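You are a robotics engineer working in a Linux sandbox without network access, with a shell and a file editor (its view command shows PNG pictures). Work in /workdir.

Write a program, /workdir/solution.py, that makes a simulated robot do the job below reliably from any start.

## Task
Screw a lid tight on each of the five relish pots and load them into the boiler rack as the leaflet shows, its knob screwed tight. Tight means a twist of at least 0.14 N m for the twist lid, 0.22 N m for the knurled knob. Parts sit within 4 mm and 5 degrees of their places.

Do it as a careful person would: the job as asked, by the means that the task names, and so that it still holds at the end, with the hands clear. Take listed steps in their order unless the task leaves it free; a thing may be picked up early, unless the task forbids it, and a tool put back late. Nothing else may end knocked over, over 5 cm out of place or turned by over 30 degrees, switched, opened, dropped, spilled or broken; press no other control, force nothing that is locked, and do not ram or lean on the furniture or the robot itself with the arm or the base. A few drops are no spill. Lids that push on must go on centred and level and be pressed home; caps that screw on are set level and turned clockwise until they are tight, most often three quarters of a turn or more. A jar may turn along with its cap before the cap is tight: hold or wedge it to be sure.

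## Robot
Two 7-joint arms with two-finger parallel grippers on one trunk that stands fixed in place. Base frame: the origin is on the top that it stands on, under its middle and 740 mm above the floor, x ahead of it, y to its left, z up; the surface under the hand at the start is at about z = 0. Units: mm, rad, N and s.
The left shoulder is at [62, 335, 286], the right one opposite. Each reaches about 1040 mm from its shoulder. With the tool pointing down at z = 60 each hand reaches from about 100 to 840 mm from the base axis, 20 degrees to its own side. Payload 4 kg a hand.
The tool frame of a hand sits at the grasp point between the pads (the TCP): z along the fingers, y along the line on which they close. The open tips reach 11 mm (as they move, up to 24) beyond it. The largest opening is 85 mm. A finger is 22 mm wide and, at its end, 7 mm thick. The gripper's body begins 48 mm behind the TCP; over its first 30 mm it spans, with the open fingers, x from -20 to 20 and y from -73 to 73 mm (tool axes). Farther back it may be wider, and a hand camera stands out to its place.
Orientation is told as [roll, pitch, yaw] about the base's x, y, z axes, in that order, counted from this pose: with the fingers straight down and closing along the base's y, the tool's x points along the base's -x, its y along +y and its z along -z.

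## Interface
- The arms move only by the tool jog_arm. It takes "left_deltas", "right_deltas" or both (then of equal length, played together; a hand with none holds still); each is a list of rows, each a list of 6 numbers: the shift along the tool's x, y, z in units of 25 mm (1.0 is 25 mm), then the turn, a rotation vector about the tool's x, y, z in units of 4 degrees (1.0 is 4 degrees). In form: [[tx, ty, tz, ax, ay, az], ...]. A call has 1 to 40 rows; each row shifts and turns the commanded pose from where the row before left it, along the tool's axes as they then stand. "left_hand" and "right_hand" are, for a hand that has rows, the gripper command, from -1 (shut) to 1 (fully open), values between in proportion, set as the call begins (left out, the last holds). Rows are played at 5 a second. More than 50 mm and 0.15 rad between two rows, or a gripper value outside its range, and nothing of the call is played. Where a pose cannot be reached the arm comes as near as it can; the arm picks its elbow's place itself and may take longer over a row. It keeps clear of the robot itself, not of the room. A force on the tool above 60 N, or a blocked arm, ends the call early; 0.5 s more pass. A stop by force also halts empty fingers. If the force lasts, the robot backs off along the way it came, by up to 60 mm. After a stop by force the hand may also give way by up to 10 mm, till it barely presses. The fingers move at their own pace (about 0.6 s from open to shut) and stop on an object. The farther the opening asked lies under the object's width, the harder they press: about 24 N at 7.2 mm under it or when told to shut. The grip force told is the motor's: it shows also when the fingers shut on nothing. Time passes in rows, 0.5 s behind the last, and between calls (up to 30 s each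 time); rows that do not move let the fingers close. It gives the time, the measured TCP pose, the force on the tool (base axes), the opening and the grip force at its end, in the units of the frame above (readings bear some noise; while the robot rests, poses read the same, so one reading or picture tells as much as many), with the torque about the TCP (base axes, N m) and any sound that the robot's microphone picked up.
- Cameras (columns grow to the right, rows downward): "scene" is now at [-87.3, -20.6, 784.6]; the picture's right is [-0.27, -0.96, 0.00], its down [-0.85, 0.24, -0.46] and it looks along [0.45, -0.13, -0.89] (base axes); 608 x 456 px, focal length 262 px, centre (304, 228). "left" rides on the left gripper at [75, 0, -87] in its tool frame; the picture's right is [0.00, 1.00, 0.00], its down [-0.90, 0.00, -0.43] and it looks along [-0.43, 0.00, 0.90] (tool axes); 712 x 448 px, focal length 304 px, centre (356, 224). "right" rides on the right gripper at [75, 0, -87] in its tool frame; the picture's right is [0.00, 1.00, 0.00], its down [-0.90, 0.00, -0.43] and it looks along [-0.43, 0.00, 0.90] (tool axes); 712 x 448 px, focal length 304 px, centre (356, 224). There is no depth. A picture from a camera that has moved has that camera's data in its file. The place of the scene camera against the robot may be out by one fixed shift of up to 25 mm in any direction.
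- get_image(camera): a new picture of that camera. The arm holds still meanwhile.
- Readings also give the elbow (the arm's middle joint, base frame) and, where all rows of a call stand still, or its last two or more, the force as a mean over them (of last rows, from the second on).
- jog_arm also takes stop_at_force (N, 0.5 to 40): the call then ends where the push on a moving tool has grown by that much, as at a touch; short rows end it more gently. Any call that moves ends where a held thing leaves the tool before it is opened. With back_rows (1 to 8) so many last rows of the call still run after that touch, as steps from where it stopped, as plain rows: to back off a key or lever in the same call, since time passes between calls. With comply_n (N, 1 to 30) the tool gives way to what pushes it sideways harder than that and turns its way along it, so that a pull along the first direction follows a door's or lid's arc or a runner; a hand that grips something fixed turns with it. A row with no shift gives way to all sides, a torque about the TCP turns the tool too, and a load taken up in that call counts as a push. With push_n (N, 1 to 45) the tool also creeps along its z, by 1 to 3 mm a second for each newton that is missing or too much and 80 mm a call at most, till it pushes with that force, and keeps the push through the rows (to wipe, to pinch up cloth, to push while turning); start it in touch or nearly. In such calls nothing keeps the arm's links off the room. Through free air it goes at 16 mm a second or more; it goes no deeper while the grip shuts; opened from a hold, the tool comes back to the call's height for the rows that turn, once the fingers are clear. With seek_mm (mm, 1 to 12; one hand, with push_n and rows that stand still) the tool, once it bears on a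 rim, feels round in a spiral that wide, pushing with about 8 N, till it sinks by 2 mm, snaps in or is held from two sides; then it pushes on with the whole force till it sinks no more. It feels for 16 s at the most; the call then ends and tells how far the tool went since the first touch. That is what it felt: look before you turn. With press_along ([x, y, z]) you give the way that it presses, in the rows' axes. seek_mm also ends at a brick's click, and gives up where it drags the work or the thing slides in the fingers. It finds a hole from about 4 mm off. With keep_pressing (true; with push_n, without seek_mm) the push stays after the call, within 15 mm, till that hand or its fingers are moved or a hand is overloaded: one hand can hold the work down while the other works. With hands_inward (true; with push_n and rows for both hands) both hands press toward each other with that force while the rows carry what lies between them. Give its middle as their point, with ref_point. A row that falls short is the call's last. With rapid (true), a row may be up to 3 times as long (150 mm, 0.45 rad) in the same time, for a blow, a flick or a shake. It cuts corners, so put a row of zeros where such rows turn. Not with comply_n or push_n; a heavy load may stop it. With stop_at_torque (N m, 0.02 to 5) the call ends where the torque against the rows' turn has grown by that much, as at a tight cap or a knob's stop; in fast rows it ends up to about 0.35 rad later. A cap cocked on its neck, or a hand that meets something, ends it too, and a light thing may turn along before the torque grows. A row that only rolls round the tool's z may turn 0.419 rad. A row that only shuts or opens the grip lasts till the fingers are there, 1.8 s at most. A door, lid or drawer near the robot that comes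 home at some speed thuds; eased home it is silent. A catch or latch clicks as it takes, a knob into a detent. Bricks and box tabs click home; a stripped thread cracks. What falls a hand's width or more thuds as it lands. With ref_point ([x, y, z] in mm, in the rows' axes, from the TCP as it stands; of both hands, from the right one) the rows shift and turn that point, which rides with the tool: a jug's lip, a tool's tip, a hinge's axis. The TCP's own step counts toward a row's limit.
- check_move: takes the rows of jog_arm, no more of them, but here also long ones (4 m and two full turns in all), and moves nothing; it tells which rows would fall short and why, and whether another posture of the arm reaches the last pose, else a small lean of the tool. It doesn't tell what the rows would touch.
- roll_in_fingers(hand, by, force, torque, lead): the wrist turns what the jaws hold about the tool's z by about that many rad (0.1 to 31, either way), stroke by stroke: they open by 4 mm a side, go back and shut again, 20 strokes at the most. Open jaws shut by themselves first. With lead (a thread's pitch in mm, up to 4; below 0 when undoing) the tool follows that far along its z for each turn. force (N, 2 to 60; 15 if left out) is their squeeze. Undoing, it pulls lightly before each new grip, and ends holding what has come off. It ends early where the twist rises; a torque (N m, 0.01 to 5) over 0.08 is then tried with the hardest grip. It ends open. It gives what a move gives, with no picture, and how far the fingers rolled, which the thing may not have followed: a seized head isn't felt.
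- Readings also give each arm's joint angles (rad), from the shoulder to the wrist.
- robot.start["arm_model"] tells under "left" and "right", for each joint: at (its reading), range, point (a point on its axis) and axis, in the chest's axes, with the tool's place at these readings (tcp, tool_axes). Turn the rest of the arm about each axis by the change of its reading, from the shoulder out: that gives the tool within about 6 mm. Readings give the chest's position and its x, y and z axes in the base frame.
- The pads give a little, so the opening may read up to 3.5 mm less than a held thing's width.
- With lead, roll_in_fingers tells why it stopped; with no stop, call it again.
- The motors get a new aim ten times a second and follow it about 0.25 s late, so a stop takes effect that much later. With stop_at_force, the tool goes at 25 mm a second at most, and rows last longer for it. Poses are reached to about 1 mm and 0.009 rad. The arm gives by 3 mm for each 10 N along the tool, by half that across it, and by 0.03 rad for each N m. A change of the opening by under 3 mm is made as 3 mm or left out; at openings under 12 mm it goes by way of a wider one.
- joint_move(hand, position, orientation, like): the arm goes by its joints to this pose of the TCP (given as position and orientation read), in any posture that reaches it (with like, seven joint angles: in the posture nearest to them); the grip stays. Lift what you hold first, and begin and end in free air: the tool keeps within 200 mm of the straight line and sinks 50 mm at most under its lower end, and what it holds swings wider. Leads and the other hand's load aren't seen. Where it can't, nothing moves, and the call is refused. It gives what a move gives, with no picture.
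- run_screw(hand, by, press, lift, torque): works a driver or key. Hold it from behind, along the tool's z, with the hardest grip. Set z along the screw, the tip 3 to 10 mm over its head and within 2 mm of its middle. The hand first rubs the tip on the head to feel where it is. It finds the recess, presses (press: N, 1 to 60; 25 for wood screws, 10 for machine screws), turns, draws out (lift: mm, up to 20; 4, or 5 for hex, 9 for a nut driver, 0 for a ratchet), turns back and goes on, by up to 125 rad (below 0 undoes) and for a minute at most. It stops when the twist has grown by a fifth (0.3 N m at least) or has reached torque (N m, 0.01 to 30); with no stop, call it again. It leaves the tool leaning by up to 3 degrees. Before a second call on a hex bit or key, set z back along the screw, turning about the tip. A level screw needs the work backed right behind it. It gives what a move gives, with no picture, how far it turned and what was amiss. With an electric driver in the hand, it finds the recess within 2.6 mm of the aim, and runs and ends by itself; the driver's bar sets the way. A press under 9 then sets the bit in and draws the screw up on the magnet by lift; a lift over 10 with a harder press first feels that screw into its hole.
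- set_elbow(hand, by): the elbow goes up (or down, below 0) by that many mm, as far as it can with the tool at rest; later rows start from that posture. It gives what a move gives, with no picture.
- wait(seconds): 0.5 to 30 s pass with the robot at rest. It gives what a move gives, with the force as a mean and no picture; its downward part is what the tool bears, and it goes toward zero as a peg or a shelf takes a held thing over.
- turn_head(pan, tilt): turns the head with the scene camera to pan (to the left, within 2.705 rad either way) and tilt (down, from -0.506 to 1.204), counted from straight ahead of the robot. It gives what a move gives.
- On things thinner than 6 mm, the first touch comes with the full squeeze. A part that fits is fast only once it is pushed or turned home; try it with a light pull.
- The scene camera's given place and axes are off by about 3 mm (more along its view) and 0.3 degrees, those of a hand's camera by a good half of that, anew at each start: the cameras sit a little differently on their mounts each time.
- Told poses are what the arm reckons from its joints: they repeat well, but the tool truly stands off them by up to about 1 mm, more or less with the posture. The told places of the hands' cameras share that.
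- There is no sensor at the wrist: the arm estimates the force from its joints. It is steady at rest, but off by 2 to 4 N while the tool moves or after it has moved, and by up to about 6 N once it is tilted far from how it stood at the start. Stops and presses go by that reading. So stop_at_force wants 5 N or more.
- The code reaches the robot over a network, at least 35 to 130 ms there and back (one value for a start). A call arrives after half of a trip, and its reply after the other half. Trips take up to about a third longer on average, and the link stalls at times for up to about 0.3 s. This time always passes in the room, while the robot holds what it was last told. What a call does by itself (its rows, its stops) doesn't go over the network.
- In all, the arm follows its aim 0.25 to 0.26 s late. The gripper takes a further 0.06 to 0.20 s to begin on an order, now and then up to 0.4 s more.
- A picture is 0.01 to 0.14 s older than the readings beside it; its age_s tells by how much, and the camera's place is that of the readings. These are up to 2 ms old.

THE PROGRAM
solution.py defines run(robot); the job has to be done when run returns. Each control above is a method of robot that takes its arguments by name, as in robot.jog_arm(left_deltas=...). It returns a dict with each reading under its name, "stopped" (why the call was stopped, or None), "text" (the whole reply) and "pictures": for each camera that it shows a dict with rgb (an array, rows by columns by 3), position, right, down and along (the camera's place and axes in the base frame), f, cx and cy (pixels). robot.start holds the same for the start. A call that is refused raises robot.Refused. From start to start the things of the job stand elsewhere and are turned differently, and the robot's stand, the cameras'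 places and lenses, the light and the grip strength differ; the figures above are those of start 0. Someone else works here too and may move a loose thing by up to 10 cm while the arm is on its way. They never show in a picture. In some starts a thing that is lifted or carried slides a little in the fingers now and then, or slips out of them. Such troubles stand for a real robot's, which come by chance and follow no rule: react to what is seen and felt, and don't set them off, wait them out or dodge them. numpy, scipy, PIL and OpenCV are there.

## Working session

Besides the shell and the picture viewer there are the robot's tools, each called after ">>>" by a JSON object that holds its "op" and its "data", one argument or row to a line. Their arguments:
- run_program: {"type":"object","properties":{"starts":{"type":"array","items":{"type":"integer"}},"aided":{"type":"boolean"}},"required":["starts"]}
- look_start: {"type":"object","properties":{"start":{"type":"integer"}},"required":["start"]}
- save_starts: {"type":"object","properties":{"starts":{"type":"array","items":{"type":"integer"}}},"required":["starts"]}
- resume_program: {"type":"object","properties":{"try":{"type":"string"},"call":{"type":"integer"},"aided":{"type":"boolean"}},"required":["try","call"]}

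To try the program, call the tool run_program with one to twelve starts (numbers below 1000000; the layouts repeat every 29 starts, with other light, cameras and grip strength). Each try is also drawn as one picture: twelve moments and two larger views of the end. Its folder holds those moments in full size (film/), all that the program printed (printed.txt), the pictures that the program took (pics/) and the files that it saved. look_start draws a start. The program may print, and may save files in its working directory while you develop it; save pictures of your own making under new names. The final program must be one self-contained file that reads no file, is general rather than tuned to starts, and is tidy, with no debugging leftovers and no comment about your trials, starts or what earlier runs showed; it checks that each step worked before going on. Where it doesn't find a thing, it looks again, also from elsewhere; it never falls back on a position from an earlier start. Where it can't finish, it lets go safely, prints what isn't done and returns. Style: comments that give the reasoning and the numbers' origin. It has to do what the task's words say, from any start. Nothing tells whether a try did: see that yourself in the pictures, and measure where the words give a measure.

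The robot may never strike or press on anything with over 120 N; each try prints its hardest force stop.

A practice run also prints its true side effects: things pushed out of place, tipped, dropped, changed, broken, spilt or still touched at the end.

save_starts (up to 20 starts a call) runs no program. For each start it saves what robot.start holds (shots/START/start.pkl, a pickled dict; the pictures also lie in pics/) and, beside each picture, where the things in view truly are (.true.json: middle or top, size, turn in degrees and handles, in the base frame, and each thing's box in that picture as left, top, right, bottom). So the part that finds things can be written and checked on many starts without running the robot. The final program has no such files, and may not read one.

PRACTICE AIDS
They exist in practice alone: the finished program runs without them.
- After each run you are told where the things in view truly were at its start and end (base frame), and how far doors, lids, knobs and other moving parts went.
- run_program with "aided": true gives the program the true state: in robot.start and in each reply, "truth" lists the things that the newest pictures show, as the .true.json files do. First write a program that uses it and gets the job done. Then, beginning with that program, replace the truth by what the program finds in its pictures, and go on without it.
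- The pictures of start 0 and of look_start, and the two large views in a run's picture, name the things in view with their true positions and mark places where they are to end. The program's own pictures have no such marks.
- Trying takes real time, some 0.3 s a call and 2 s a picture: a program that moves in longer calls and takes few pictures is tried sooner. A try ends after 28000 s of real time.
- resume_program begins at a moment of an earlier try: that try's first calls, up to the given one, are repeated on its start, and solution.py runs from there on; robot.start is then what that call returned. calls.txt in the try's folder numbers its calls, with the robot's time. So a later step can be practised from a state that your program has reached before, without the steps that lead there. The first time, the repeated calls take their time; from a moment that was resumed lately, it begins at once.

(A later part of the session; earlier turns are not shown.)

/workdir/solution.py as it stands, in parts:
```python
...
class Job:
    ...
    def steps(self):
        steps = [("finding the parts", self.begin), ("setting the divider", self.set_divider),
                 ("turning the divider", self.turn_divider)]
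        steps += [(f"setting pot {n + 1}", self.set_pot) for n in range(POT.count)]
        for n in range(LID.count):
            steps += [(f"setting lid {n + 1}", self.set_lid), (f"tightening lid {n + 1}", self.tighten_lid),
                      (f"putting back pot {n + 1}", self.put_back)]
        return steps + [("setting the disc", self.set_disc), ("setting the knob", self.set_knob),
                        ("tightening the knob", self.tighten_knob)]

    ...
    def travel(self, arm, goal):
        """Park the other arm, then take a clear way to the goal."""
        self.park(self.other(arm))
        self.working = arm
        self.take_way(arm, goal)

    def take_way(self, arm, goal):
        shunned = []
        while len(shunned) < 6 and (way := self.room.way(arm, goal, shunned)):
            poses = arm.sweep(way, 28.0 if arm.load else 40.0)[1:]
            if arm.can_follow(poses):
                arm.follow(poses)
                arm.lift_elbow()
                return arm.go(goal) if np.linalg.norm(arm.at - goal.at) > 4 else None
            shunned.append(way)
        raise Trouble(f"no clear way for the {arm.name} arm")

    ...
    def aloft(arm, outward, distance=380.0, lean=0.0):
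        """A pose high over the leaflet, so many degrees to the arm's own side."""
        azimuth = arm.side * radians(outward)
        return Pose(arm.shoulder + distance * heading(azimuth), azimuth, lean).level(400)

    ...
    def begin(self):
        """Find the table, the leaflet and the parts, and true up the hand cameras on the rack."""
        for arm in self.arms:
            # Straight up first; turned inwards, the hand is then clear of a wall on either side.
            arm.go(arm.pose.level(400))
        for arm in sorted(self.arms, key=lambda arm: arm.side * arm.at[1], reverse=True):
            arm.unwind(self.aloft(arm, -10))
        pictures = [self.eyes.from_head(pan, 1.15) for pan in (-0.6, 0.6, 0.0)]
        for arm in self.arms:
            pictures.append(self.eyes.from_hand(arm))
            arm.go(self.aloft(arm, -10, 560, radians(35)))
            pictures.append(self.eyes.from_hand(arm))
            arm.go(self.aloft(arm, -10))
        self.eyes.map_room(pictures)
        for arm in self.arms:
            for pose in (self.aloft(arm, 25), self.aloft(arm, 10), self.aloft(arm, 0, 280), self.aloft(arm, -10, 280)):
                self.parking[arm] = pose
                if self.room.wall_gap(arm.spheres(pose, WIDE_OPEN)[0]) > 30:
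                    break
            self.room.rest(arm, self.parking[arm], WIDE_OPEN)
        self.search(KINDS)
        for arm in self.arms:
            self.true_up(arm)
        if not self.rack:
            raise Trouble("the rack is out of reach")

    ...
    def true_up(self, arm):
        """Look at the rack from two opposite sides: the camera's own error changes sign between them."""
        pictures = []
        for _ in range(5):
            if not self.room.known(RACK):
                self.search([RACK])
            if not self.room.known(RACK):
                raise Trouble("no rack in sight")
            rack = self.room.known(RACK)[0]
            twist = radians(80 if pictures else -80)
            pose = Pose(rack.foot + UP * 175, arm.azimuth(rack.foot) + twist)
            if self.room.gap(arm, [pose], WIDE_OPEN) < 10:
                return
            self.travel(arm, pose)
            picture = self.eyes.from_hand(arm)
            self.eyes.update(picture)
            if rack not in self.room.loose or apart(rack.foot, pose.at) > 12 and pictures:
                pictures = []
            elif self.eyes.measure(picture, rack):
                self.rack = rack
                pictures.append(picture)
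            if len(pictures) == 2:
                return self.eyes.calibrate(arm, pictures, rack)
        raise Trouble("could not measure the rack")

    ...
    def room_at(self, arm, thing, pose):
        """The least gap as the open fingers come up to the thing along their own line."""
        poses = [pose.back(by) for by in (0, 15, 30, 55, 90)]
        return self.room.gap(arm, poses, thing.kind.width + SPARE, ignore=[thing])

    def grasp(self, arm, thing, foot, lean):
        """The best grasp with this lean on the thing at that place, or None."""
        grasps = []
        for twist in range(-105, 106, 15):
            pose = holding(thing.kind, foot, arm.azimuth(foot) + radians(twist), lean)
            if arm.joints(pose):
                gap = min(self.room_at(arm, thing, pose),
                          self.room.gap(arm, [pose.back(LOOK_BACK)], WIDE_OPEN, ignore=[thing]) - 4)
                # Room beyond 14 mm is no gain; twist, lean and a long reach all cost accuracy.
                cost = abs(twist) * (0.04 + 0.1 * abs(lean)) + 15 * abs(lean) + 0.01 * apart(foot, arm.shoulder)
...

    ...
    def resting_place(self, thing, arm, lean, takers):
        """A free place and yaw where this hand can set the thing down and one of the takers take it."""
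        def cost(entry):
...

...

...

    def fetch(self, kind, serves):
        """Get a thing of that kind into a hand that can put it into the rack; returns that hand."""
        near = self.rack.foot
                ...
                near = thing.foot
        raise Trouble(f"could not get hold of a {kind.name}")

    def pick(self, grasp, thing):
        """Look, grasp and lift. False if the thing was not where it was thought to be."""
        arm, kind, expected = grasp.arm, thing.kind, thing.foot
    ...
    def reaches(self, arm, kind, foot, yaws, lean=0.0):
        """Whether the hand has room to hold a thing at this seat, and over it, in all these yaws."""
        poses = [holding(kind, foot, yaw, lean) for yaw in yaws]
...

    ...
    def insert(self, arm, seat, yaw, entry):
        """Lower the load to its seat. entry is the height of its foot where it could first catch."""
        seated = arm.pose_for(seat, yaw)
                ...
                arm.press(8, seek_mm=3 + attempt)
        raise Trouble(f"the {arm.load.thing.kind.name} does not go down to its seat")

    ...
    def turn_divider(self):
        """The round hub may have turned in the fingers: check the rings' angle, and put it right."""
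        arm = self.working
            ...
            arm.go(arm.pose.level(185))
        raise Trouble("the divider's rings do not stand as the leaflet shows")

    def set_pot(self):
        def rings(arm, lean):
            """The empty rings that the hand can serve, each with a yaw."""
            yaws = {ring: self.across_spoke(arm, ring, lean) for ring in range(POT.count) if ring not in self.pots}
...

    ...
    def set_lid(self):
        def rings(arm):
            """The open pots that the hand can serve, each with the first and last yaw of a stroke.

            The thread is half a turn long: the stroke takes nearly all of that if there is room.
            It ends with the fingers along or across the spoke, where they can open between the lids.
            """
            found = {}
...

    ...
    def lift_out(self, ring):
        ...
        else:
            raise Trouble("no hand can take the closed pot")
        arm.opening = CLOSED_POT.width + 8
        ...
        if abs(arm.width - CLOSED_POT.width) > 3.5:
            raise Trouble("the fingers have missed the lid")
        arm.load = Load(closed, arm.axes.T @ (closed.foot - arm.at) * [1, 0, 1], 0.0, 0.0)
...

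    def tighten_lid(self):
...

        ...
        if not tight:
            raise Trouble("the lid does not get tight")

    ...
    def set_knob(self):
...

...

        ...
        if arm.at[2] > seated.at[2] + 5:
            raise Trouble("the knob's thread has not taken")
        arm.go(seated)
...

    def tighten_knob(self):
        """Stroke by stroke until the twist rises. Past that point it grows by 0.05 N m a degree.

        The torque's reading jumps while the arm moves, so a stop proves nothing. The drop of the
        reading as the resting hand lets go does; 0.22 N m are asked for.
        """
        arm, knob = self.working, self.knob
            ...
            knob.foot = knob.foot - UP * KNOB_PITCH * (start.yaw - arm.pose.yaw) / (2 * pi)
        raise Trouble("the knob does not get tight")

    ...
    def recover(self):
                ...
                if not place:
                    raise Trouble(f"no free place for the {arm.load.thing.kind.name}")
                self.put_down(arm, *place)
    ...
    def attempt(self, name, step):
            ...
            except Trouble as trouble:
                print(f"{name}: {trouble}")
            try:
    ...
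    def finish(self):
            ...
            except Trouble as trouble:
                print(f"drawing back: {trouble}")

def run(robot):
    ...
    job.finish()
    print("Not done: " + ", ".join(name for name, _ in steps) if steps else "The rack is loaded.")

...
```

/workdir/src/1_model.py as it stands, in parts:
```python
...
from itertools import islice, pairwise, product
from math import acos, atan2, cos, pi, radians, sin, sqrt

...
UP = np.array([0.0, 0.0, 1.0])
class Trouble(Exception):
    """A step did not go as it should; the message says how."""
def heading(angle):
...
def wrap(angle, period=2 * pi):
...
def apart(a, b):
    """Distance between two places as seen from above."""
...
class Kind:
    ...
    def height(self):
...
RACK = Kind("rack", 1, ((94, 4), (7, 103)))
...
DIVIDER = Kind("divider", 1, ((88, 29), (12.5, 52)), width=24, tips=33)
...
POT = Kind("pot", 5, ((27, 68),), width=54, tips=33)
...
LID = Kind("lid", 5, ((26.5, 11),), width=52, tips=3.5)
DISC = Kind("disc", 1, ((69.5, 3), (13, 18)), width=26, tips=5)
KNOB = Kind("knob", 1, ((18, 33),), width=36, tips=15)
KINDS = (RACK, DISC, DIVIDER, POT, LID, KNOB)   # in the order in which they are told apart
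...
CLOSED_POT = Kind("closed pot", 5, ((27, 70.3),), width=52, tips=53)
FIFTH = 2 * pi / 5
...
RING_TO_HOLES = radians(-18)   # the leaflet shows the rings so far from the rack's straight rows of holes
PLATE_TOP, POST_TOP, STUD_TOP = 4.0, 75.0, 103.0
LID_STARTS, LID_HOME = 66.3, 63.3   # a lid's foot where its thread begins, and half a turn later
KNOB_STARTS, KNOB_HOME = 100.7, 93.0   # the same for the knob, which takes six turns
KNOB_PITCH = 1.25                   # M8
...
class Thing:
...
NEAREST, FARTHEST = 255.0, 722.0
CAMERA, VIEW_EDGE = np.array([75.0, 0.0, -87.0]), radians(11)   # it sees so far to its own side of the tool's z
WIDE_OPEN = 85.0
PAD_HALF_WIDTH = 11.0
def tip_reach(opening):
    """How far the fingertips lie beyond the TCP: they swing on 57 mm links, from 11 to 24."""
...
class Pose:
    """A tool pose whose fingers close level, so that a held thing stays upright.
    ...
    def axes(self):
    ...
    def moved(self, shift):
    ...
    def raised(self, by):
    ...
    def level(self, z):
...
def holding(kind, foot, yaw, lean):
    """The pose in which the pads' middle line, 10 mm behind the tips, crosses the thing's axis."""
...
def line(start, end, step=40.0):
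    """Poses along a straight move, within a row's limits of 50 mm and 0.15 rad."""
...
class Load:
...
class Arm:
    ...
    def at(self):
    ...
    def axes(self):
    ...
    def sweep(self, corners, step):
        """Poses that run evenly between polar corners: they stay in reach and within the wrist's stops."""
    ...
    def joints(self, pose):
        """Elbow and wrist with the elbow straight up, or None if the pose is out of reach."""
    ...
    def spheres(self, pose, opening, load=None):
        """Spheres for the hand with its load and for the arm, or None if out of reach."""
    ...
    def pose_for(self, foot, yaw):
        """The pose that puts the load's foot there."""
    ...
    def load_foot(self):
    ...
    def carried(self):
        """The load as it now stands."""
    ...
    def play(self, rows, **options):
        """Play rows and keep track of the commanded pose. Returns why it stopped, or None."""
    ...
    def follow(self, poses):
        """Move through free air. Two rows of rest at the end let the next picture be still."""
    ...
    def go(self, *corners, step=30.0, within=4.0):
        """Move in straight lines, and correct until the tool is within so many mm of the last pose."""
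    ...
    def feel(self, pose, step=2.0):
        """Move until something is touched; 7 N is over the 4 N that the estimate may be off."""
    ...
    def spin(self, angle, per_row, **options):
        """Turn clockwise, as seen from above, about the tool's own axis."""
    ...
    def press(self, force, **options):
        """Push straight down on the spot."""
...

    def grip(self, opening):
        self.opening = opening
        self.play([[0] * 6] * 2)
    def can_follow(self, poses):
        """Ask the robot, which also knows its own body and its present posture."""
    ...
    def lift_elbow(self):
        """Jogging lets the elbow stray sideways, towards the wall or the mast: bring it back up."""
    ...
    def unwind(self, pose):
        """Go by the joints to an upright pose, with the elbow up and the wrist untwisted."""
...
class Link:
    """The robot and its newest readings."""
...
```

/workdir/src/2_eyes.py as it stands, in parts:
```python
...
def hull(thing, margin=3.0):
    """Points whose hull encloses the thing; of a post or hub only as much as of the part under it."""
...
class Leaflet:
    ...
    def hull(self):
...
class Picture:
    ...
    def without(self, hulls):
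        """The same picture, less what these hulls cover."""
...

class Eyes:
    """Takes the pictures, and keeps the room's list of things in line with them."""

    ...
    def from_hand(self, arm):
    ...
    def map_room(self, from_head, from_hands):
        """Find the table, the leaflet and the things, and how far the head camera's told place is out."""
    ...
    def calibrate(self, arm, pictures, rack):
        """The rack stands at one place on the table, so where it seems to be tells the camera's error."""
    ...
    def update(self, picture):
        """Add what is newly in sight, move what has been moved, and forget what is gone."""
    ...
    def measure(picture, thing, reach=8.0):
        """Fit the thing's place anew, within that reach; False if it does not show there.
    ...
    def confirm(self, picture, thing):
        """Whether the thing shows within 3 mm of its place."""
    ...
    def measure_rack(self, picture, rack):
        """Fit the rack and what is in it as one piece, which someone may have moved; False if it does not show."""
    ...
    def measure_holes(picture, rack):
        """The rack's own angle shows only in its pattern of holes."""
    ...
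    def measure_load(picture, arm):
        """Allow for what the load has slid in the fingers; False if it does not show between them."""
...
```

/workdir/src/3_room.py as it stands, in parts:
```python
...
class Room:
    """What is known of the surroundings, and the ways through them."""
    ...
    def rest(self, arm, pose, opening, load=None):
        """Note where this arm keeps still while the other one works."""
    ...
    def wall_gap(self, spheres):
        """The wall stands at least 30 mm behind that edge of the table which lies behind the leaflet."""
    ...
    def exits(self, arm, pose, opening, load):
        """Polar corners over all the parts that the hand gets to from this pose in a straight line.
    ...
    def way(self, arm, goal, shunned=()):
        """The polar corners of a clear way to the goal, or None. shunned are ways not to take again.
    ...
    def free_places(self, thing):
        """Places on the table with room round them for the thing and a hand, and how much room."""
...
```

```bash
cd /workdir && cat > src/4_job.py <<'E'
# ---------------------------------------------------------------------------- the job

LEANS = np.radians([0, -10, 12, -20, 24, -30, 34, 42, 50, 58, 65])   # tried in turn until a thing is in reach
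RACK_LEAN = radians(25)   # with more lean than this the camera sees too little of the rack
LOOK_BACK = 130.0   # from so far behind a grasp the hand camera shows the largest part whole
CLEAR = 185.0       # a hand at this height carries any load over the rack's stud
SPARE = 16.0        # the fingers come down so much wider than the thing; in the rack there is room for half
MISREAD = 3.5       # the pads give, so the opening may read so far from a held thing's width
LIFT = 15.0         # a thing leaves and nears the table straight up and down for so far
LID_STROKE = radians(60)     # the last 24 degrees of the thread, and what the pads give
KNOB_STROKE = radians(225)   # five of the knob's eight flats, so that each grip meets two


@dataclass
class Grasp:
    arm: Arm
    pose: Pose
    merit: float


class Job:
    def __init__(self, robot):
        self.link = Link(robot)
        self.arms = [Arm(self.link, "left"), Arm(self.link, "right")]
        self.room = Room(self.arms)
        self.eyes = Eyes(self.link, self.room)
        self.parking = {}
        self.rack = self.divider = None
        self.surveyed = self.troubled = False
        self.working = self.arms[0]   # the arm that was last sent somewhere
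        self.tried = Counter()        # how often each grasp was chosen: a repeat counts against it

    def placed(self, kind):
        return self.room.known(kind, self.room.loaded)

    def to_do(self):
        """The steps that are still due, in the leaflet's order; what the rack and the hand hold decides."""
        held = self.working.load and self.working.load.thing
        closed, knob = self.placed(CLOSED_POT), self.placed(KNOB)
        steps = [(self.troubled, "clearing up", self.recover),
                 (not self.surveyed, "finding the parts", self.begin),
                 (not self.divider, "setting the divider", self.set_divider),
                 (not (self.divider and self.divider.done), "turning the divider", self.turn_divider),
                 (held and not held.done, "tightening a lid", self.tighten_lid),
                 (held, "putting a closed pot back", self.seat_pot),
                 (len(self.placed(POT) + closed) < POT.count, "setting the pots", self.set_pot),
                 (not all(pot.done for pot in closed), "lifting a pot to tighten its lid", self.lift_out),
                 (len(closed) < POT.count, "setting the lids", self.set_lid),
                 (not self.placed(DISC), "setting the disc", self.set_disc),
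                 (not knob, "setting the knob", self.set_knob),
                 (not (knob and knob[0].done), "tightening the knob", self.tighten_knob)]
        return [(name, step) for due, name, step in steps if due]

    # ------------------------------------------------------------------ moving about

    def travel(self, arm, goal):
        """Park the other arm, then take a clear way to the goal."""
        self.park(self.other(arm))
        self.working = arm
        self.take_way(arm, goal)

    def take_way(self, arm, goal):
        shunned = []
        while len(shunned) < 6 and (way := self.room.way(arm, goal, shunned)):
            poses = arm.sweep(way, 28.0 if arm.load else 40.0)[1:]
            if arm.can_follow(poses):
                arm.follow(poses)
                arm.lift_elbow()
                if np.linalg.norm(arm.at - goal.at) > 4:
                    arm.go(goal)
                return
            shunned.append(way)
        raise Trouble(f"no clear way for the {arm.name} arm")

    def other(self, arm):
        return self.arms[arm is self.arms[0]]

    def park(self, arm):
        if np.linalg.norm(arm.at - self.parking[arm].at) > 10:
            self.take_way(arm, self.parking[arm])

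    @staticmethod
    def aloft(arm, outward, distance=380.0, lean=0.0):
        """A pose high over the leaflet, so many degrees to the arm's own side."""
        azimuth = arm.side * radians(outward)
        return Pose(arm.shoulder + distance * heading(azimuth), azimuth, lean).level(400)

    # ------------------------------------------------------------------ finding things

    def look(self, arm):
        """Take a picture with this hand, and check the hold on its load."""
        picture = self.eyes.from_hand(arm)
        if not arm.load:
            return picture
        kind = arm.load.thing.kind
        if abs(arm.width - kind.width) > MISREAD or not self.eyes.measure_load(picture, arm):
            raise Trouble(f"the {kind.name} has slipped in the fingers")
        # The divider hides little: the rack shows through its rings.
        return picture if kind is DIVIDER else picture.without([hull(arm.carried())])

    def look_at_rack(self, arm):
        picture, expected = self.look(arm), self.rack.foot
        if not self.eyes.measure_rack(picture, self.rack):
            raise Trouble("the rack does not show")
        if apart(self.rack.foot, expected) > 12:
            raise Trouble("the rack has been moved")
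        return picture

    def begin(self):
        """Find the table, the leaflet and the parts, and true up the hand cameras on the rack."""
        for arm in self.arms:
            # Straight up first; turned inwards, the hand is then clear of a wall on either side.
            arm.go(arm.pose.level(400))
        for arm in sorted(self.arms, key=lambda arm: arm.side * arm.at[1], reverse=True):
            arm.unwind(self.aloft(arm, -10))
        from_head, from_hands = [self.eyes.from_head(pan) for pan in HEAD_PANS], []
        for arm in self.arms:
            from_hands.append(self.look(arm))
            arm.go(self.aloft(arm, -10, 560, radians(35)))
            from_hands.append(self.look(arm))
            arm.go(self.aloft(arm, -10))
        self.eyes.map_room(from_head, from_hands)
        for arm in self.arms:
            for pose in (self.aloft(arm, 25), self.aloft(arm, 10), self.aloft(arm, 0, 280), self.aloft(arm, -10, 280)):
                self.parking[arm] = pose
                if self.room.wall_gap(arm.spheres(pose, WIDE_OPEN)[0]) > 30:
                    break
            self.room.rest(arm, self.parking[arm], WIDE_OPEN)
        self.search({kind: kind.count for kind in KINDS})
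        if not self.room.known(RACK):
            raise Trouble("no rack in sight")
        self.rack = self.room.known(RACK)[0]
        for arm in self.arms:
            self.true_up(arm)
        self.surveyed = True

    def search(self, wanted):
        """Look from further places until so many loose parts of each kind are known."""
        def complete():
            return all(len(self.room.known(kind)) >= count for kind, count in wanted.items())

        for pan in HEAD_PANS:
            if self.surveyed and not complete():
                self.eyes.update(self.eyes.from_head(pan))
        for (distance, lean), outward, arm in product(((420, 0), (600, 25), (280, 0), (760, 45)),
                                                      (-40, 30, -10, -75), self.arms):
            if complete():
                return
            pose = self.aloft(arm, outward, distance, radians(lean)).level(330)
            if self.room.gap(arm, [pose], WIDE_OPEN) > 10 and self.room.way(arm, pose):
                self.travel(arm, pose)
                self.eyes.update(self.look(arm))

    def true_up(self, arm):
        """Look at the rack from two opposite sides: the camera's own error changes sign between them."""
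        pictures = []
        for _ in range(6):
            pose = Pose(self.rack.foot + UP * 175, arm.azimuth(self.rack.foot) + radians(80 if pictures else -80))
            if self.room.gap(arm, [pose], WIDE_OPEN) < 10:
                return
            self.travel(arm, pose)
            picture = self.look(arm)
            self.eyes.update(picture)
            if not self.eyes.measure_rack(picture, self.rack) or apart(self.rack.foot, pose.at) > 12:
                pictures = []
            elif pictures:
                return self.eyes.calibrate(arm, [*pictures, picture], self.rack)
            else:
                pictures = [picture]
        raise Trouble("could not measure the rack")

    # ------------------------------------------------------------------ picking up and putting down

    def room_at(self, arm, thing, pose):
        """The least gap as the open fingers come up to the thing along their own line."""
        poses = [pose.back(by) for by in (0, 15, 30, 55, 90)]
        return self.room.gap(arm, poses, thing.kind.width + SPARE, ignore=[thing])

    def grasp(self, arm, thing, foot, lean):
        """The best grasp with this lean on the thing at that place, or None."""
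        grasps = []
        for twist in range(-105, 106, 15):
            pose = holding(thing.kind, foot, arm.azimuth(foot) + radians(twist), lean)
            if arm.joints(pose):
                gap = min(self.room_at(arm, thing, pose),
                          self.room.gap(arm, [pose.back(LOOK_BACK)], WIDE_OPEN, ignore=[thing]) - 4)
                # Room beyond 14 mm is no gain; twist, lean and a long reach all cost accuracy.
                cost = abs(twist) * (0.04 + 0.1 * abs(lean)) + 15 * abs(lean) + 0.01 * apart(foot, arm.shoulder)
                if gap > 2:
                    grasps.append(Grasp(arm, pose, min(gap, 14) - cost))
        for grasp in sorted(grasps, key=lambda grasp: -grasp.merit):
            load = Load(thing, grasp.pose.axes.T @ (foot - grasp.pose.at), lean, 0.0)
            if any(True for _ in self.room.exits(arm, grasp.pose.raised(LIFT), thing.kind.width, load)):
                return grasp
        return None

    def plan(self, thing, serves):
        """The thing, a grasp for it, and a stopover if that hand cannot take it straight in; or None.

        serves(arm, lean) tells whether a hand that holds it so can put it into the rack.
        """
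        def key(grasp):
            return thing, grasp.arm, grasp.pose.lean

        def direct(grasp):
            return bool(abs(grasp.pose.lean) < RACK_LEAN and serves(grasp.arm, grasp.pose.lean))

        def worth(grasp):
            return grasp.merit + 40 * direct(grasp) + 2 * (grasp.arm is self.working) - 5 * self.tried[key(grasp)]

        grasps = []
        for arm in self.arms:
            found = (self.grasp(arm, thing, thing.foot, lean) for lean in LEANS)
            grasps += islice(filter(None, found), 3)
        takers = [arm for arm in self.arms if serves(arm, 0.0)]
        for grasp in sorted(grasps, key=worth, reverse=True):
            if not self.room.way(grasp.arm, grasp.pose.back(LOOK_BACK)):
                continue
            stopover = None if direct(grasp) else self.resting_place(thing, grasp.arm, grasp.pose.lean, takers)
            if direct(grasp) or stopover:
                self.tried[key(grasp)] += 1
                return thing, grasp, stopover
        return None

    def resting_place(self, thing, arm, lean, takers):
        """A free place and yaw where this hand can set the thing down and one of the takers take it."""
        def cost(entry):
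            return apart(entry[0], thing.foot) + apart(entry[0], self.rack.foot) - 4 * min(entry[1], 60)

        def well_in_reach(taker, place):
            return 300 < apart(place, taker.shoulder) < 650

        for place, _ in sorted(self.room.free_places(thing), key=cost):
            if any(well_in_reach(taker, place) for taker in takers):
                giving = self.grasp(arm, thing, place, lean)
                if giving and any(self.grasp(taker, thing, place, 0.0) for taker in takers):
                    return place, giving.pose.yaw
        return None

    def fetch(self, kind, serves):
        """Get a thing of that kind into a hand that can put it into the rack; returns that hand."""
        near = self.rack.foot
        for _ in range(8):
            self.search({kind: 1})
            things = sorted(self.room.known(kind), key=lambda thing: apart(thing.foot, near))
            plan = next(filter(None, (self.plan(thing, serves) for thing in things)), None)
            if not plan:
                # They may be likenesses seen from afar: the next try looks for them afresh.
                self.room.loose = [thing for thing in self.room.loose if thing not in things]
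                raise Trouble(f"no {kind.name} {'can be brought to the rack' if things else 'is in sight'}")
            thing, grasp, stopover = plan
            if self.pick(grasp, thing):
                if not stopover:
                    return grasp.arm
                self.put_down(grasp.arm, *stopover)
            near = thing.foot
        raise Trouble(f"could not get hold of a {kind.name}")

    def pick(self, grasp, thing):
        """Look, grasp and lift. False if the thing was not where it was thought to be."""
        arm, kind, expected = grasp.arm, thing.kind, thing.foot
        arm.opening = WIDE_OPEN
        self.travel(arm, grasp.pose.back(LOOK_BACK))
        picture = self.look(arm)
        self.eyes.update(picture)
        if thing not in self.room.loose or apart(thing.foot, expected) > 20:
            return False
        if not self.eyes.measure(picture, thing):
            self.room.loose.remove(thing)
            return False
        pose = holding(kind, thing.foot, grasp.pose.yaw, grasp.pose.lean)
        if self.room_at(arm, thing, pose) < 1:
            return False
        # One more look with the tips just over it, since someone may have moved it meanwhile.
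        arm.opening = kind.width + SPARE
        short = min((kind.height - kind.tips + 14) / cos(pose.lean), 60)
        arm.go(pose.back(LOOK_BACK - 30), pose.back(short), within=0.8)
        if not (self.eyes.confirm(self.look(arm), thing) and self.take_hold(arm, thing, pose)):
            arm.opening = kind.width + SPARE
            arm.follow([arm.pose] * 2)
            arm.go(pose.back(90))
            return False
        self.room.loose.remove(thing)
        arm.go(pose.raised(LIFT), step=6)
        return True

    @staticmethod
    def take_hold(arm, thing, pose):
        """Feel the way to the grasp and shut the fingers; False if they meet something or miss the thing."""
        # The force estimate jumps now and then, so a touch counts only if it comes again.
        if arm.feel(pose, 3.5) and arm.feel(pose):
            return False
        arm.grip(0)
        if abs(arm.width - thing.kind.width) > MISREAD:
            return False
        # The pads have drawn it to the middle between them.
        arm.load = Load(thing, arm.axes.T @ (thing.foot - arm.at) * [1, 0, 1], pose.lean, thing.angle - pose.yaw)
        return True

    def put_down(self, arm, place, yaw):
        self.travel(arm, arm.pose_for(place + UP * (LIFT + 5), yaw))
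        self.eyes.measure_load(self.eyes.from_hand(arm), arm)
        for _ in range(3):
            if not arm.feel(arm.pose_for(place - UP * 4, yaw)) or arm.load_foot()[2] < 3:
                break
        thing = self.let_go(arm, SPARE)
        thing.foot[2], thing.blur = 0.0, 3.0
        self.room.loose.append(thing)
        arm.go(arm.pose.back(90))

    def put_aside(self, arm):
        place = self.resting_place(arm.load.thing, arm, arm.load.lean, self.arms)
        if not place:
            raise Trouble(f"no free place for the {arm.load.thing.kind.name}")
        self.put_down(arm, *place)

    @staticmethod
    def let_go(arm, spare):
        thing, arm.load = arm.carried(), None
        arm.grip(thing.kind.width + spare)
        return thing

    # ------------------------------------------------------------------ putting things into the rack

    def reaches(self, arm, kind, foot, yaws, lean=0.0):
        """Whether the hand has room to hold a thing at this seat, and over it, in all these yaws."""
        poses = [holding(kind, foot, yaw, lean) for yaw in yaws]
        poses += [pose.level(205) for pose in poses]
        # The fingers' way between the loaded parts is fixed by the choice of yaws.
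        ignore = self.room.loaded + ([] if kind is POT else [self.rack])
        return self.room.gap(arm, poses, kind.width + SPARE / 2, ignore=ignore) > 3

    def on_post(self, z):
        return self.rack.foot + UP * z

    def spoke(self, foot):
        return atan2(foot[1] - self.rack.foot[1], foot[0] - self.rack.foot[0])

    def across_spoke(self, arm, foot, lean=0.0):
        """A yaw in which the hand can hold a pot in the ring at this place, or None.

        Only fingers that close across the ring's spoke fit between the post and the other pots.
        """
        return next((yaw for yaw in arm.yaws(foot, self.spoke(foot), pi) if self.reaches(arm, POT, foot, [yaw], lean)),
                    None)

    @staticmethod
    def rarest(mine, others):
        """Of the seats that this arm can serve, those that the other one cannot go first."""
        if not mine:
            raise Trouble("no seat is in reach")
        return min(mine.items(), key=lambda item: item[0] in others)

    def bring(self, arm, seat, yaw, height, back=None):
        """Carry the load over its seat, and measure the rack and the hold there; returns the picture.

        A hand that leans forwards stays back, or its load would hide the seat.
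        """
        back = max(0.0, 130 * tan(arm.load.lean)) if back is None else back
        poses = [arm.pose_for(seat, yaw).level(height).moved(-share * back * heading(yaw)) for share in (1, 0.7, 0.4, 0)]
        clear = (pose for pose in poses if self.room.gap(arm, [pose], arm.width, arm.load) > 5)
        self.travel(arm, next(clear, poses[-1]))
        return self.look_at_rack(arm)

    @staticmethod
    def insert(arm, seat, yaw, entry):
        """Lower the load to its seat. entry is the height of its foot where it could first catch."""
        seated, drop = arm.pose_for(seat, yaw), entry - seat[2]
        arm.go(seated.level(arm.at[2]), seated.raised(drop + 7), within=0.6)
        for attempt in range(4):
            if attempt:
                arm.press(8, seek_mm=2 + attempt)
            arm.feel(arm.pose.raised(seat[2] - 3 - arm.load_foot()[2]))
            # The foot's height is known to a mm or two; the more often the seek finds it held, the more is allowed.
            if arm.load_foot()[2] - seat[2] < max(min(drop / 2, 6), 1.2 * attempt):
                return
        raise Trouble(f"the {arm.load.thing.kind.name} does not go down to its seat")

    def leave(self, arm, seat, spare):
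        """Let go of the seated load, draw back and see that it stays; returns it."""
        thing = replace(self.let_go(arm, spare), foot=seat)
        self.room.loaded.append(thing)
        arm.go(arm.pose.level(CLEAR))
        picture = self.look_at_rack(arm)
        if not self.eyes.confirm(picture, thing):
            self.room.loaded.remove(thing)
            raise Trouble(f"the {thing.kind.name} does not show in its place")
        return thing

    def set_divider(self):
        def serves(arm, lean):
            yaws = arm.azimuth(self.rack.foot) + np.array([-FIFTH, 0, FIFTH]) / 2
            return self.reaches(arm, DIVIDER, self.on_post(PLATE_TOP), yaws, lean)

        arm = self.fetch(DIVIDER, serves)
        picture = self.bring(arm, self.on_post(PLATE_TOP), arm.azimuth(self.rack.foot), CLEAR + 5)
        self.eyes.measure_holes(picture, self.rack)
        yaw = arm.yaws(self.rack.foot, self.rack.angle + RING_TO_HOLES - arm.load.angle, FIFTH)[0]
        # Its hub is 10 mm over its feet, so it meets the stud when they are that far below the tip.
        self.insert(arm, self.on_post(PLATE_TOP), yaw, entry=STUD_TOP - 10)
        self.divider = self.leave(arm, self.on_post(PLATE_TOP), SPARE)

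    def turn_divider(self):
        """The round hub may have turned in the fingers: check the rings' angle, and put it right."""
        arm = self.working
        for attempt in range(4):
            self.eyes.measure_holes(self.look_at_rack(arm), self.rack)
            miss = wrap(self.rack.angle + RING_TO_HOLES - self.divider.angle, FIFTH)
            # 4 mm are allowed, of which the pots' play takes 1.5; a degree is one more.
            if abs(miss) < radians(1 + attempt / 3):
                self.divider.done = True
                return
            pose = holding(DIVIDER, self.divider.foot, arm.pose.yaw, arm.pose.lean)
            arm.opening = DIVIDER.width + SPARE
            arm.go(pose.level(arm.at[2]), pose.raised(STUD_TOP - DIVIDER.tips), within=0.8)
            if not self.take_hold(arm, self.divider, pose):
                raise Trouble("the fingers have missed the hub")
            arm.load = None
            arm.go(holding(DIVIDER, self.divider.foot + UP, pose.yaw + miss, pose.lean))
            self.divider.angle += miss
            arm.grip(DIVIDER.width + SPARE)
            arm.go(arm.pose.level(CLEAR))
        raise Trouble("the divider's rings do not stand as the leaflet shows")

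    def empty_rings(self, arm, lean):
        """The empty rings that the hand can serve, each with a yaw."""
        yaws = {ring: self.across_spoke(arm, self.divider.ring(ring), lean) for ring in range(POT.count)
                if not self.pot_in(ring)}
        return {ring: yaw for ring, yaw in yaws.items() if yaw is not None}

    def pot_in(self, ring):
        pots = self.placed(POT) + self.placed(CLOSED_POT)
        return next((pot for pot in pots if apart(pot.foot, self.divider.ring(ring)) < POT.radius), None)

    def set_pot(self):
        self.fetch(CLOSED_POT if CLOSED_POT in self.eyes.sought else POT, self.empty_rings)
        self.seat_pot()

    def seat_pot(self):
        arm = self.working
        ring, yaw = self.rarest(self.empty_rings(arm, arm.load.lean), self.empty_rings(self.other(arm), 0.0))
        self.bring(arm, self.divider.ring(ring), yaw, CLEAR - 28 + arm.load.thing.kind.tips)
        seat = self.divider.ring(ring)
        self.insert(arm, seat, yaw + wrap(self.spoke(seat) - yaw, pi), entry=PLATE_TOP + DIVIDER.solids[0][1])
        self.leave(arm, seat, SPARE / 2)
        self.eyes.sought = KINDS

    # ------------------------------------------------------------------ the lids

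    def strokes(self, arm):
        """The open pots that the hand can serve, each with the first and last yaw of a stroke.

        The thread is half a turn long: the stroke takes nearly all of that if there is room.
        It ends with the fingers along or across the spoke, where they can open between the lids.
        """
        found = {}
        for pot, stroke in product(self.placed(POT), np.radians([170, 125, 80])):
            foot = pot.foot + UP * (LID_HOME - PLATE_TOP)
            for middle in arm.yaws(foot, self.spoke(foot) + stroke / 2, pi / 2, radians(135) - stroke / 2):
                yaws = np.linspace(middle + stroke / 2, middle - stroke / 2, 8)
                if pot not in found and self.reaches(arm, LID, foot, yaws):
                    found[pot] = yaws[0], yaws[-1]
        return found

    def set_lid(self):
        arm = self.fetch(LID, lambda arm, lean: not lean and self.strokes(arm))
        pot, (first, last) = self.rarest(self.strokes(arm), self.strokes(self.other(arm)))
        # The pot has 1.5 mm of play in its ring, so the lid is aimed at the pot itself.
        if not self.eyes.measure(self.bring(arm, pot.foot, first, CLEAR + 20), pot, reach=4):
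            raise Trouble("the open pot does not show in its ring")
        self.insert(arm, pot.foot + UP * (LID_STARTS - PLATE_TOP), first, entry=PLATE_TOP + POT.height)
        arm.press(6)
        arm.load, pot.kind = None, CLOSED_POT
        arm.spin(first - last, radians(8), push_n=6)
        arm.ease()
        arm.grip(LID.width + SPARE / 2)
        arm.go(arm.pose.level(CLEAR))

    def meetings(self, arm):
        """Where this hand can hold out a closed pot: the pot's foot, its first pose, and the other hand's.

        The other hand points straight away from its shoulder, which keeps its wrist untwisted.
        """
        helper = self.other(arm)
        for distance, inward in product((665, 710, 755), (62, 70, 54, 46, 38, 30)):
            yaw = -helper.side * radians(inward)
            foot = (helper.shoulder + distance * heading(yaw)) * [1, 1, 0] + UP * 160
            stroke = [holding(CLOSED_POT, foot, yaw + side * LID_STROKE / 2, 0.0) for side in (1, -1)]
            if (all(abs(pose.yaw - arm.azimuth(foot)) < radians(130) for pose in stroke)
                    and self.room.gap(arm, stroke, WIDE_OPEN) > 10):
                yield foot, stroke[0], Pose(foot + UP * 22, yaw, radians(85)).back(6)

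    def lift_out(self):
        """In its ring a pot spins at about 0.1 N m, and no second hand has room there: lift it by its lid."""
        pot = next(pot for pot in self.placed(CLOSED_POT) if not pot.done)
        for arm in (self.working, self.other(self.working)):
            yaw = self.across_spoke(arm, pot.foot)
            if yaw is not None and any(self.meetings(arm)):
                break
        else:
            raise Trouble("no hand can take the closed pot")
        arm.opening = CLOSED_POT.width + SPARE / 2
        self.travel(arm, holding(CLOSED_POT, pot.foot, yaw, 0.0).level(CLEAR + 5))
        if not self.eyes.measure(self.look_at_rack(arm), pot, reach=4):
            raise Trouble("the lid does not show on its pot")
        pose = holding(CLOSED_POT, pot.foot, yaw, 0.0)
        arm.go(pose.level(arm.at[2]), pose.raised(24), within=0.8)
        if not self.take_hold(arm, pot, pose):
            raise Trouble("the fingers have missed the lid")
        self.room.loaded.remove(pot)
        arm.go(pose.raised(40), step=8)
        arm.go(pose.level(CLEAR + 30))

    def tighten_lid(self):
        """Hold the pot with the other hand, and twist the lid until that hand feels that it is tight."""
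        arm, helper = self.working, self.other(self.working)
        meeting = next(self.meetings(arm), None)
        if not meeting:
            raise Trouble("the hands cannot meet")
        foot, first, hold = meeting
        self.travel(arm, first)
        self.look(arm)
        arm.go(arm.pose_for(foot, first.yaw), within=0.8)
        self.room.rest(arm, arm.pose, CLOSED_POT.width, arm.load)
        helper.opening = WIDE_OPEN
        try:
            self.take_way(helper, hold.back(85))
            try:
                helper.go(hold, step=12, within=1.0)
                self.twist_lid(arm, helper)
            finally:
                helper.grip(WIDE_OPEN)
                helper.go(helper.pose.back(85))
            self.park(helper)
        except Trouble:
            self.park(helper)
            raise
        finally:
            self.room.rest(arm, self.parking[arm], WIDE_OPEN)

    @staticmethod
    def twist_lid(arm, helper):
        """Hold the pot and turn the lid in small steps until it is tight.

        0.14 N m are asked for. The resting helper's reading of the twist may be off by 0.25, so
        it has to show 0.65 before the 24 degrees that are left of the thread, or 0.38 after them.
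        """
        slack = helper.twist
        helper.grip(0)
        if helper.width < POT.width / 2:
            # The lid has come up alone. It is set down from the fingertips' height.
            arm.load = Load(Thing(LID, arm.at), np.array([0, 0, tip_reach(LID.width) + 3]), 0.0, 0.0)
            raise Trouble("the lid's thread has not taken")
        if abs(helper.width - POT.width) > MISREAD:
            raise Trouble("the second hand has no hold on the pot")
        for stroke in range(4):
            if stroke:
                arm.grip(CLOSED_POT.width + SPARE / 2)
                arm.spin(-LID_STROKE, radians(20))
                arm.grip(0)
            twists = []
            for before, turned in pairwise((0, 12, 15, 18, 21, 24, 27, 30, 36, 42, 48, 54, 60)):
                arm.spin(radians(turned - before), radians(3))
                twists.append(slack - helper.twist)
                # A weak grip slips on the lid before those readings; a lasting 0.2 then has to do.
                if twists[-1] > (0.65 if turned < 24 else 0.38) or (turned == 60 and np.median(twists[-6:]) > 0.2):
                    arm.load.thing.done = True
                    return
        raise Trouble("the lid does not get tight")

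    # ------------------------------------------------------------------ the disc and the knob

    def set_disc(self):
        def serves(arm, lean):
            return self.reaches(arm, DISC, self.on_post(POST_TOP), [arm.azimuth(self.rack.foot)], lean)

        arm = self.fetch(DISC, serves)
        yaw = arm.azimuth(self.rack.foot)
        # The disc leaves the camera a band of 15 degrees; from this far back the band crosses the stud.
        self.bring(arm, self.rack.foot, yaw, 260, back=95 + 200 * tan(arm.load.lean))
        self.insert(arm, self.on_post(POST_TOP), yaw, entry=STUD_TOP)
        self.leave(arm, self.on_post(POST_TOP), SPARE)

    def set_knob(self):
        def serves(arm, lean):
            yaws = arm.azimuth(self.rack.foot) + np.linspace(-KNOB_STROKE, KNOB_STROKE, 7) / 2
            return not lean and self.reaches(arm, KNOB, self.on_post(KNOB_HOME), yaws)

        arm = self.fetch(KNOB, serves)
        yaw = arm.azimuth(self.rack.foot) + KNOB_STROKE / 2
        self.bring(arm, self.rack.foot, yaw, CLEAR + 10)
        self.insert(arm, self.on_post(KNOB_STARTS), yaw, entry=STUD_TOP)
        arm.press(5)
        arm.spin(KNOB_STROKE, radians(8), push_n=5)
        arm.ease()
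        # If the thread has taken, the rack's 21 N hold the hand back from a pull of 7 mm.
        seated, knob = arm.pose, arm.carried()
        arm.feel(seated.raised(7))
        if arm.at[2] > seated.at[2] + 5:
            raise Trouble("the knob's thread has not taken")
        self.let_go(arm, 12)
        self.room.loaded.append(replace(knob, foot=knob.foot * [1, 1, 0] + UP * (KNOB_STARTS - KNOB_PITCH / 2)))

    def tighten_knob(self):
        """Stroke by stroke until the twist rises. Past that point it grows by 0.05 N m a degree.

        The torque's reading jumps while the arm moves, so a stop proves nothing. The drop of the
        reading as the resting hand lets go does; 0.22 N m are asked for.
        """
        arm, knob = self.working, self.placed(KNOB)[0]
        for _ in range(18):
            flats = (arm.azimuth(knob.foot) + KNOB_STROKE / 2 + 0.1 - arm.pose.yaw) // (pi / 4)
            start = holding(KNOB, knob.foot, arm.pose.yaw + flats * pi / 4, 0.0)
            if flats:
                arm.spin(arm.pose.yaw - start.yaw, radians(20))
            arm.lift_elbow()
            arm.go(start.level(arm.at[2]), start)
            arm.grip(0)
            if abs(arm.width - KNOB.width) > MISREAD:
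                raise Trouble("the fingers have missed the knob")
            stroke = start.yaw - arm.azimuth(knob.foot) + KNOB_STROKE / 2
            if arm.spin(stroke, radians(10), stop_at_torque=0.3):
                arm.spin(radians(5), radians(1.5))
            held = arm.twist
            arm.grip(KNOB.width + 12)
            if held - arm.twist > 0.35:
                knob.done = True
                return arm.go(arm.pose.level(CLEAR + 15))
            sunk = KNOB_PITCH * (start.yaw - arm.pose.yaw) / (2 * pi)
            knob.foot[2] = max(knob.foot[2] - sunk, KNOB_HOME)
        raise Trouble("the knob does not get tight")

    # ------------------------------------------------------------------ when a step fails

    def recover(self):
        """Raise the hand, set down what it holds, and see anew what is where."""
        arm = self.working
        if arm.load and arm.width < arm.load.thing.kind.width - 8:
            if arm.load.thing.kind is CLOSED_POT:
                self.eyes.sought = (RACK, DISC, DIVIDER, POT, CLOSED_POT, LID, KNOB)
            arm.load = None
        if not arm.load and not arm.opening:
            arm.grip(min(arm.width + SPARE / 2, WIDE_OPEN))
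        if arm.at[2] < CLEAR - 5:
            arm.go(arm.pose.level(CLEAR))
        if arm.load and not (arm.load.thing.kind is CLOSED_POT and self.eyes.measure_load(self.eyes.from_hand(arm), arm)):
            self.put_aside(arm)
        elif self.surveyed and not arm.load and not self.placed(KNOB):
            arm.grip(WIDE_OPEN)
            self.eyes.update(self.look(arm))
        if self.divider and self.divider.done and not self.placed(DISC) and not arm.load:
            self.take_stock()
        self.troubled = False

    def take_stock(self):
        """See what is in the rack: a pot may have fallen back into its ring, or stayed behind without its lid."""
        arm = min(self.arms, key=lambda arm: abs(apart(arm.shoulder, self.rack.foot) - 450))
        self.travel(arm, Pose(self.rack.foot, arm.azimuth(self.rack.foot)).level(CLEAR + 15))
        picture = self.look_at_rack(arm)
        for ring, kind in product(range(POT.count), (POT, CLOSED_POT)):
            known, seen = self.pot_in(ring), Thing(kind, self.divider.ring(ring))
            if (not known or known.kind is not kind) and self.eyes.measure(picture, seen, reach=4):
                self.room.loaded = [thing for thing in self.room.loaded if thing is not known] + [seen]
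        if all(map(self.pot_in, range(POT.count))):
            self.eyes.sought = KINDS
        disc = Thing(DISC, self.on_post(POST_TOP))
        if self.eyes.confirm(picture, disc):
            self.room.loaded.append(disc)

    def finish(self):
        """Leave both hands empty and clear of the work."""
        try:
            if self.working.load:
                self.put_aside(self.working)
            for arm in self.parking:
                self.park(arm)
        except Trouble as trouble:
            print(f"drawing back: {trouble}")


def run(robot):
    job, failures = Job(robot), Counter()
    # A step that has failed eight times will not get better; clearing up still comes first.
    while (steps := job.to_do()) and failures[steps[0][0]] < 8:
        name, step = steps[0]
        try:
            step()
        except Trouble as trouble:
            print(f"{name}: {trouble}")
            failures[name] += 1
            job.troubled = True
    job.finish()
    print("Not done: " + ", ".join(name for name, _ in steps) if steps else "The rack is loaded.")
E
python - <<'E'
s=open('/workdir/src/1_model.py').read()
s=s.replace("CAMERA, VIEW_EDGE = np.array([75.0, 0.0, -87.0]), radians(11)   # it sees so far to its own side of the tool's z\n","")
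s=s.replace("from math import acos, atan2, cos, pi, radians, sin, sqrt","from math import acos, atan2, cos, pi, radians, sin, sqrt, tan")
s=s.replace('''    def grip(self, opening):
''','''    def ease(self):
        """Take a push of 6 N off: the arm has given by 1.8 mm under it."""
        self.play([[0, 0, -1.8 / 25, 0, 0, 0]])

    def grip(self, opening):
''')
open('/workdir/src/1_model.py','w').write(s)
s=open('/workdir/src/2_eyes.py').read()
s=s.replace('''class Eyes:
''','''HEAD_PANS = (-0.6, 0.6, 0.0)   # together these views cover the table


class Eyes:
''').replace("np.tan(","tan(")
open('/workdir/src/2_eyes.py','w').write(s)
E
grep -n "def let_go" -A5 dev/4_job_old.py.txt
```

```text
281:    def let_go(arm, spare):
282-        thing = arm.load.thing
283-        thing.foot, thing.angle = arm.load_foot(), arm.pose.yaw + arm.load.angle
284-        arm.load = None
285-        arm.grip(thing.kind.width + spare)
286-        return thing
```

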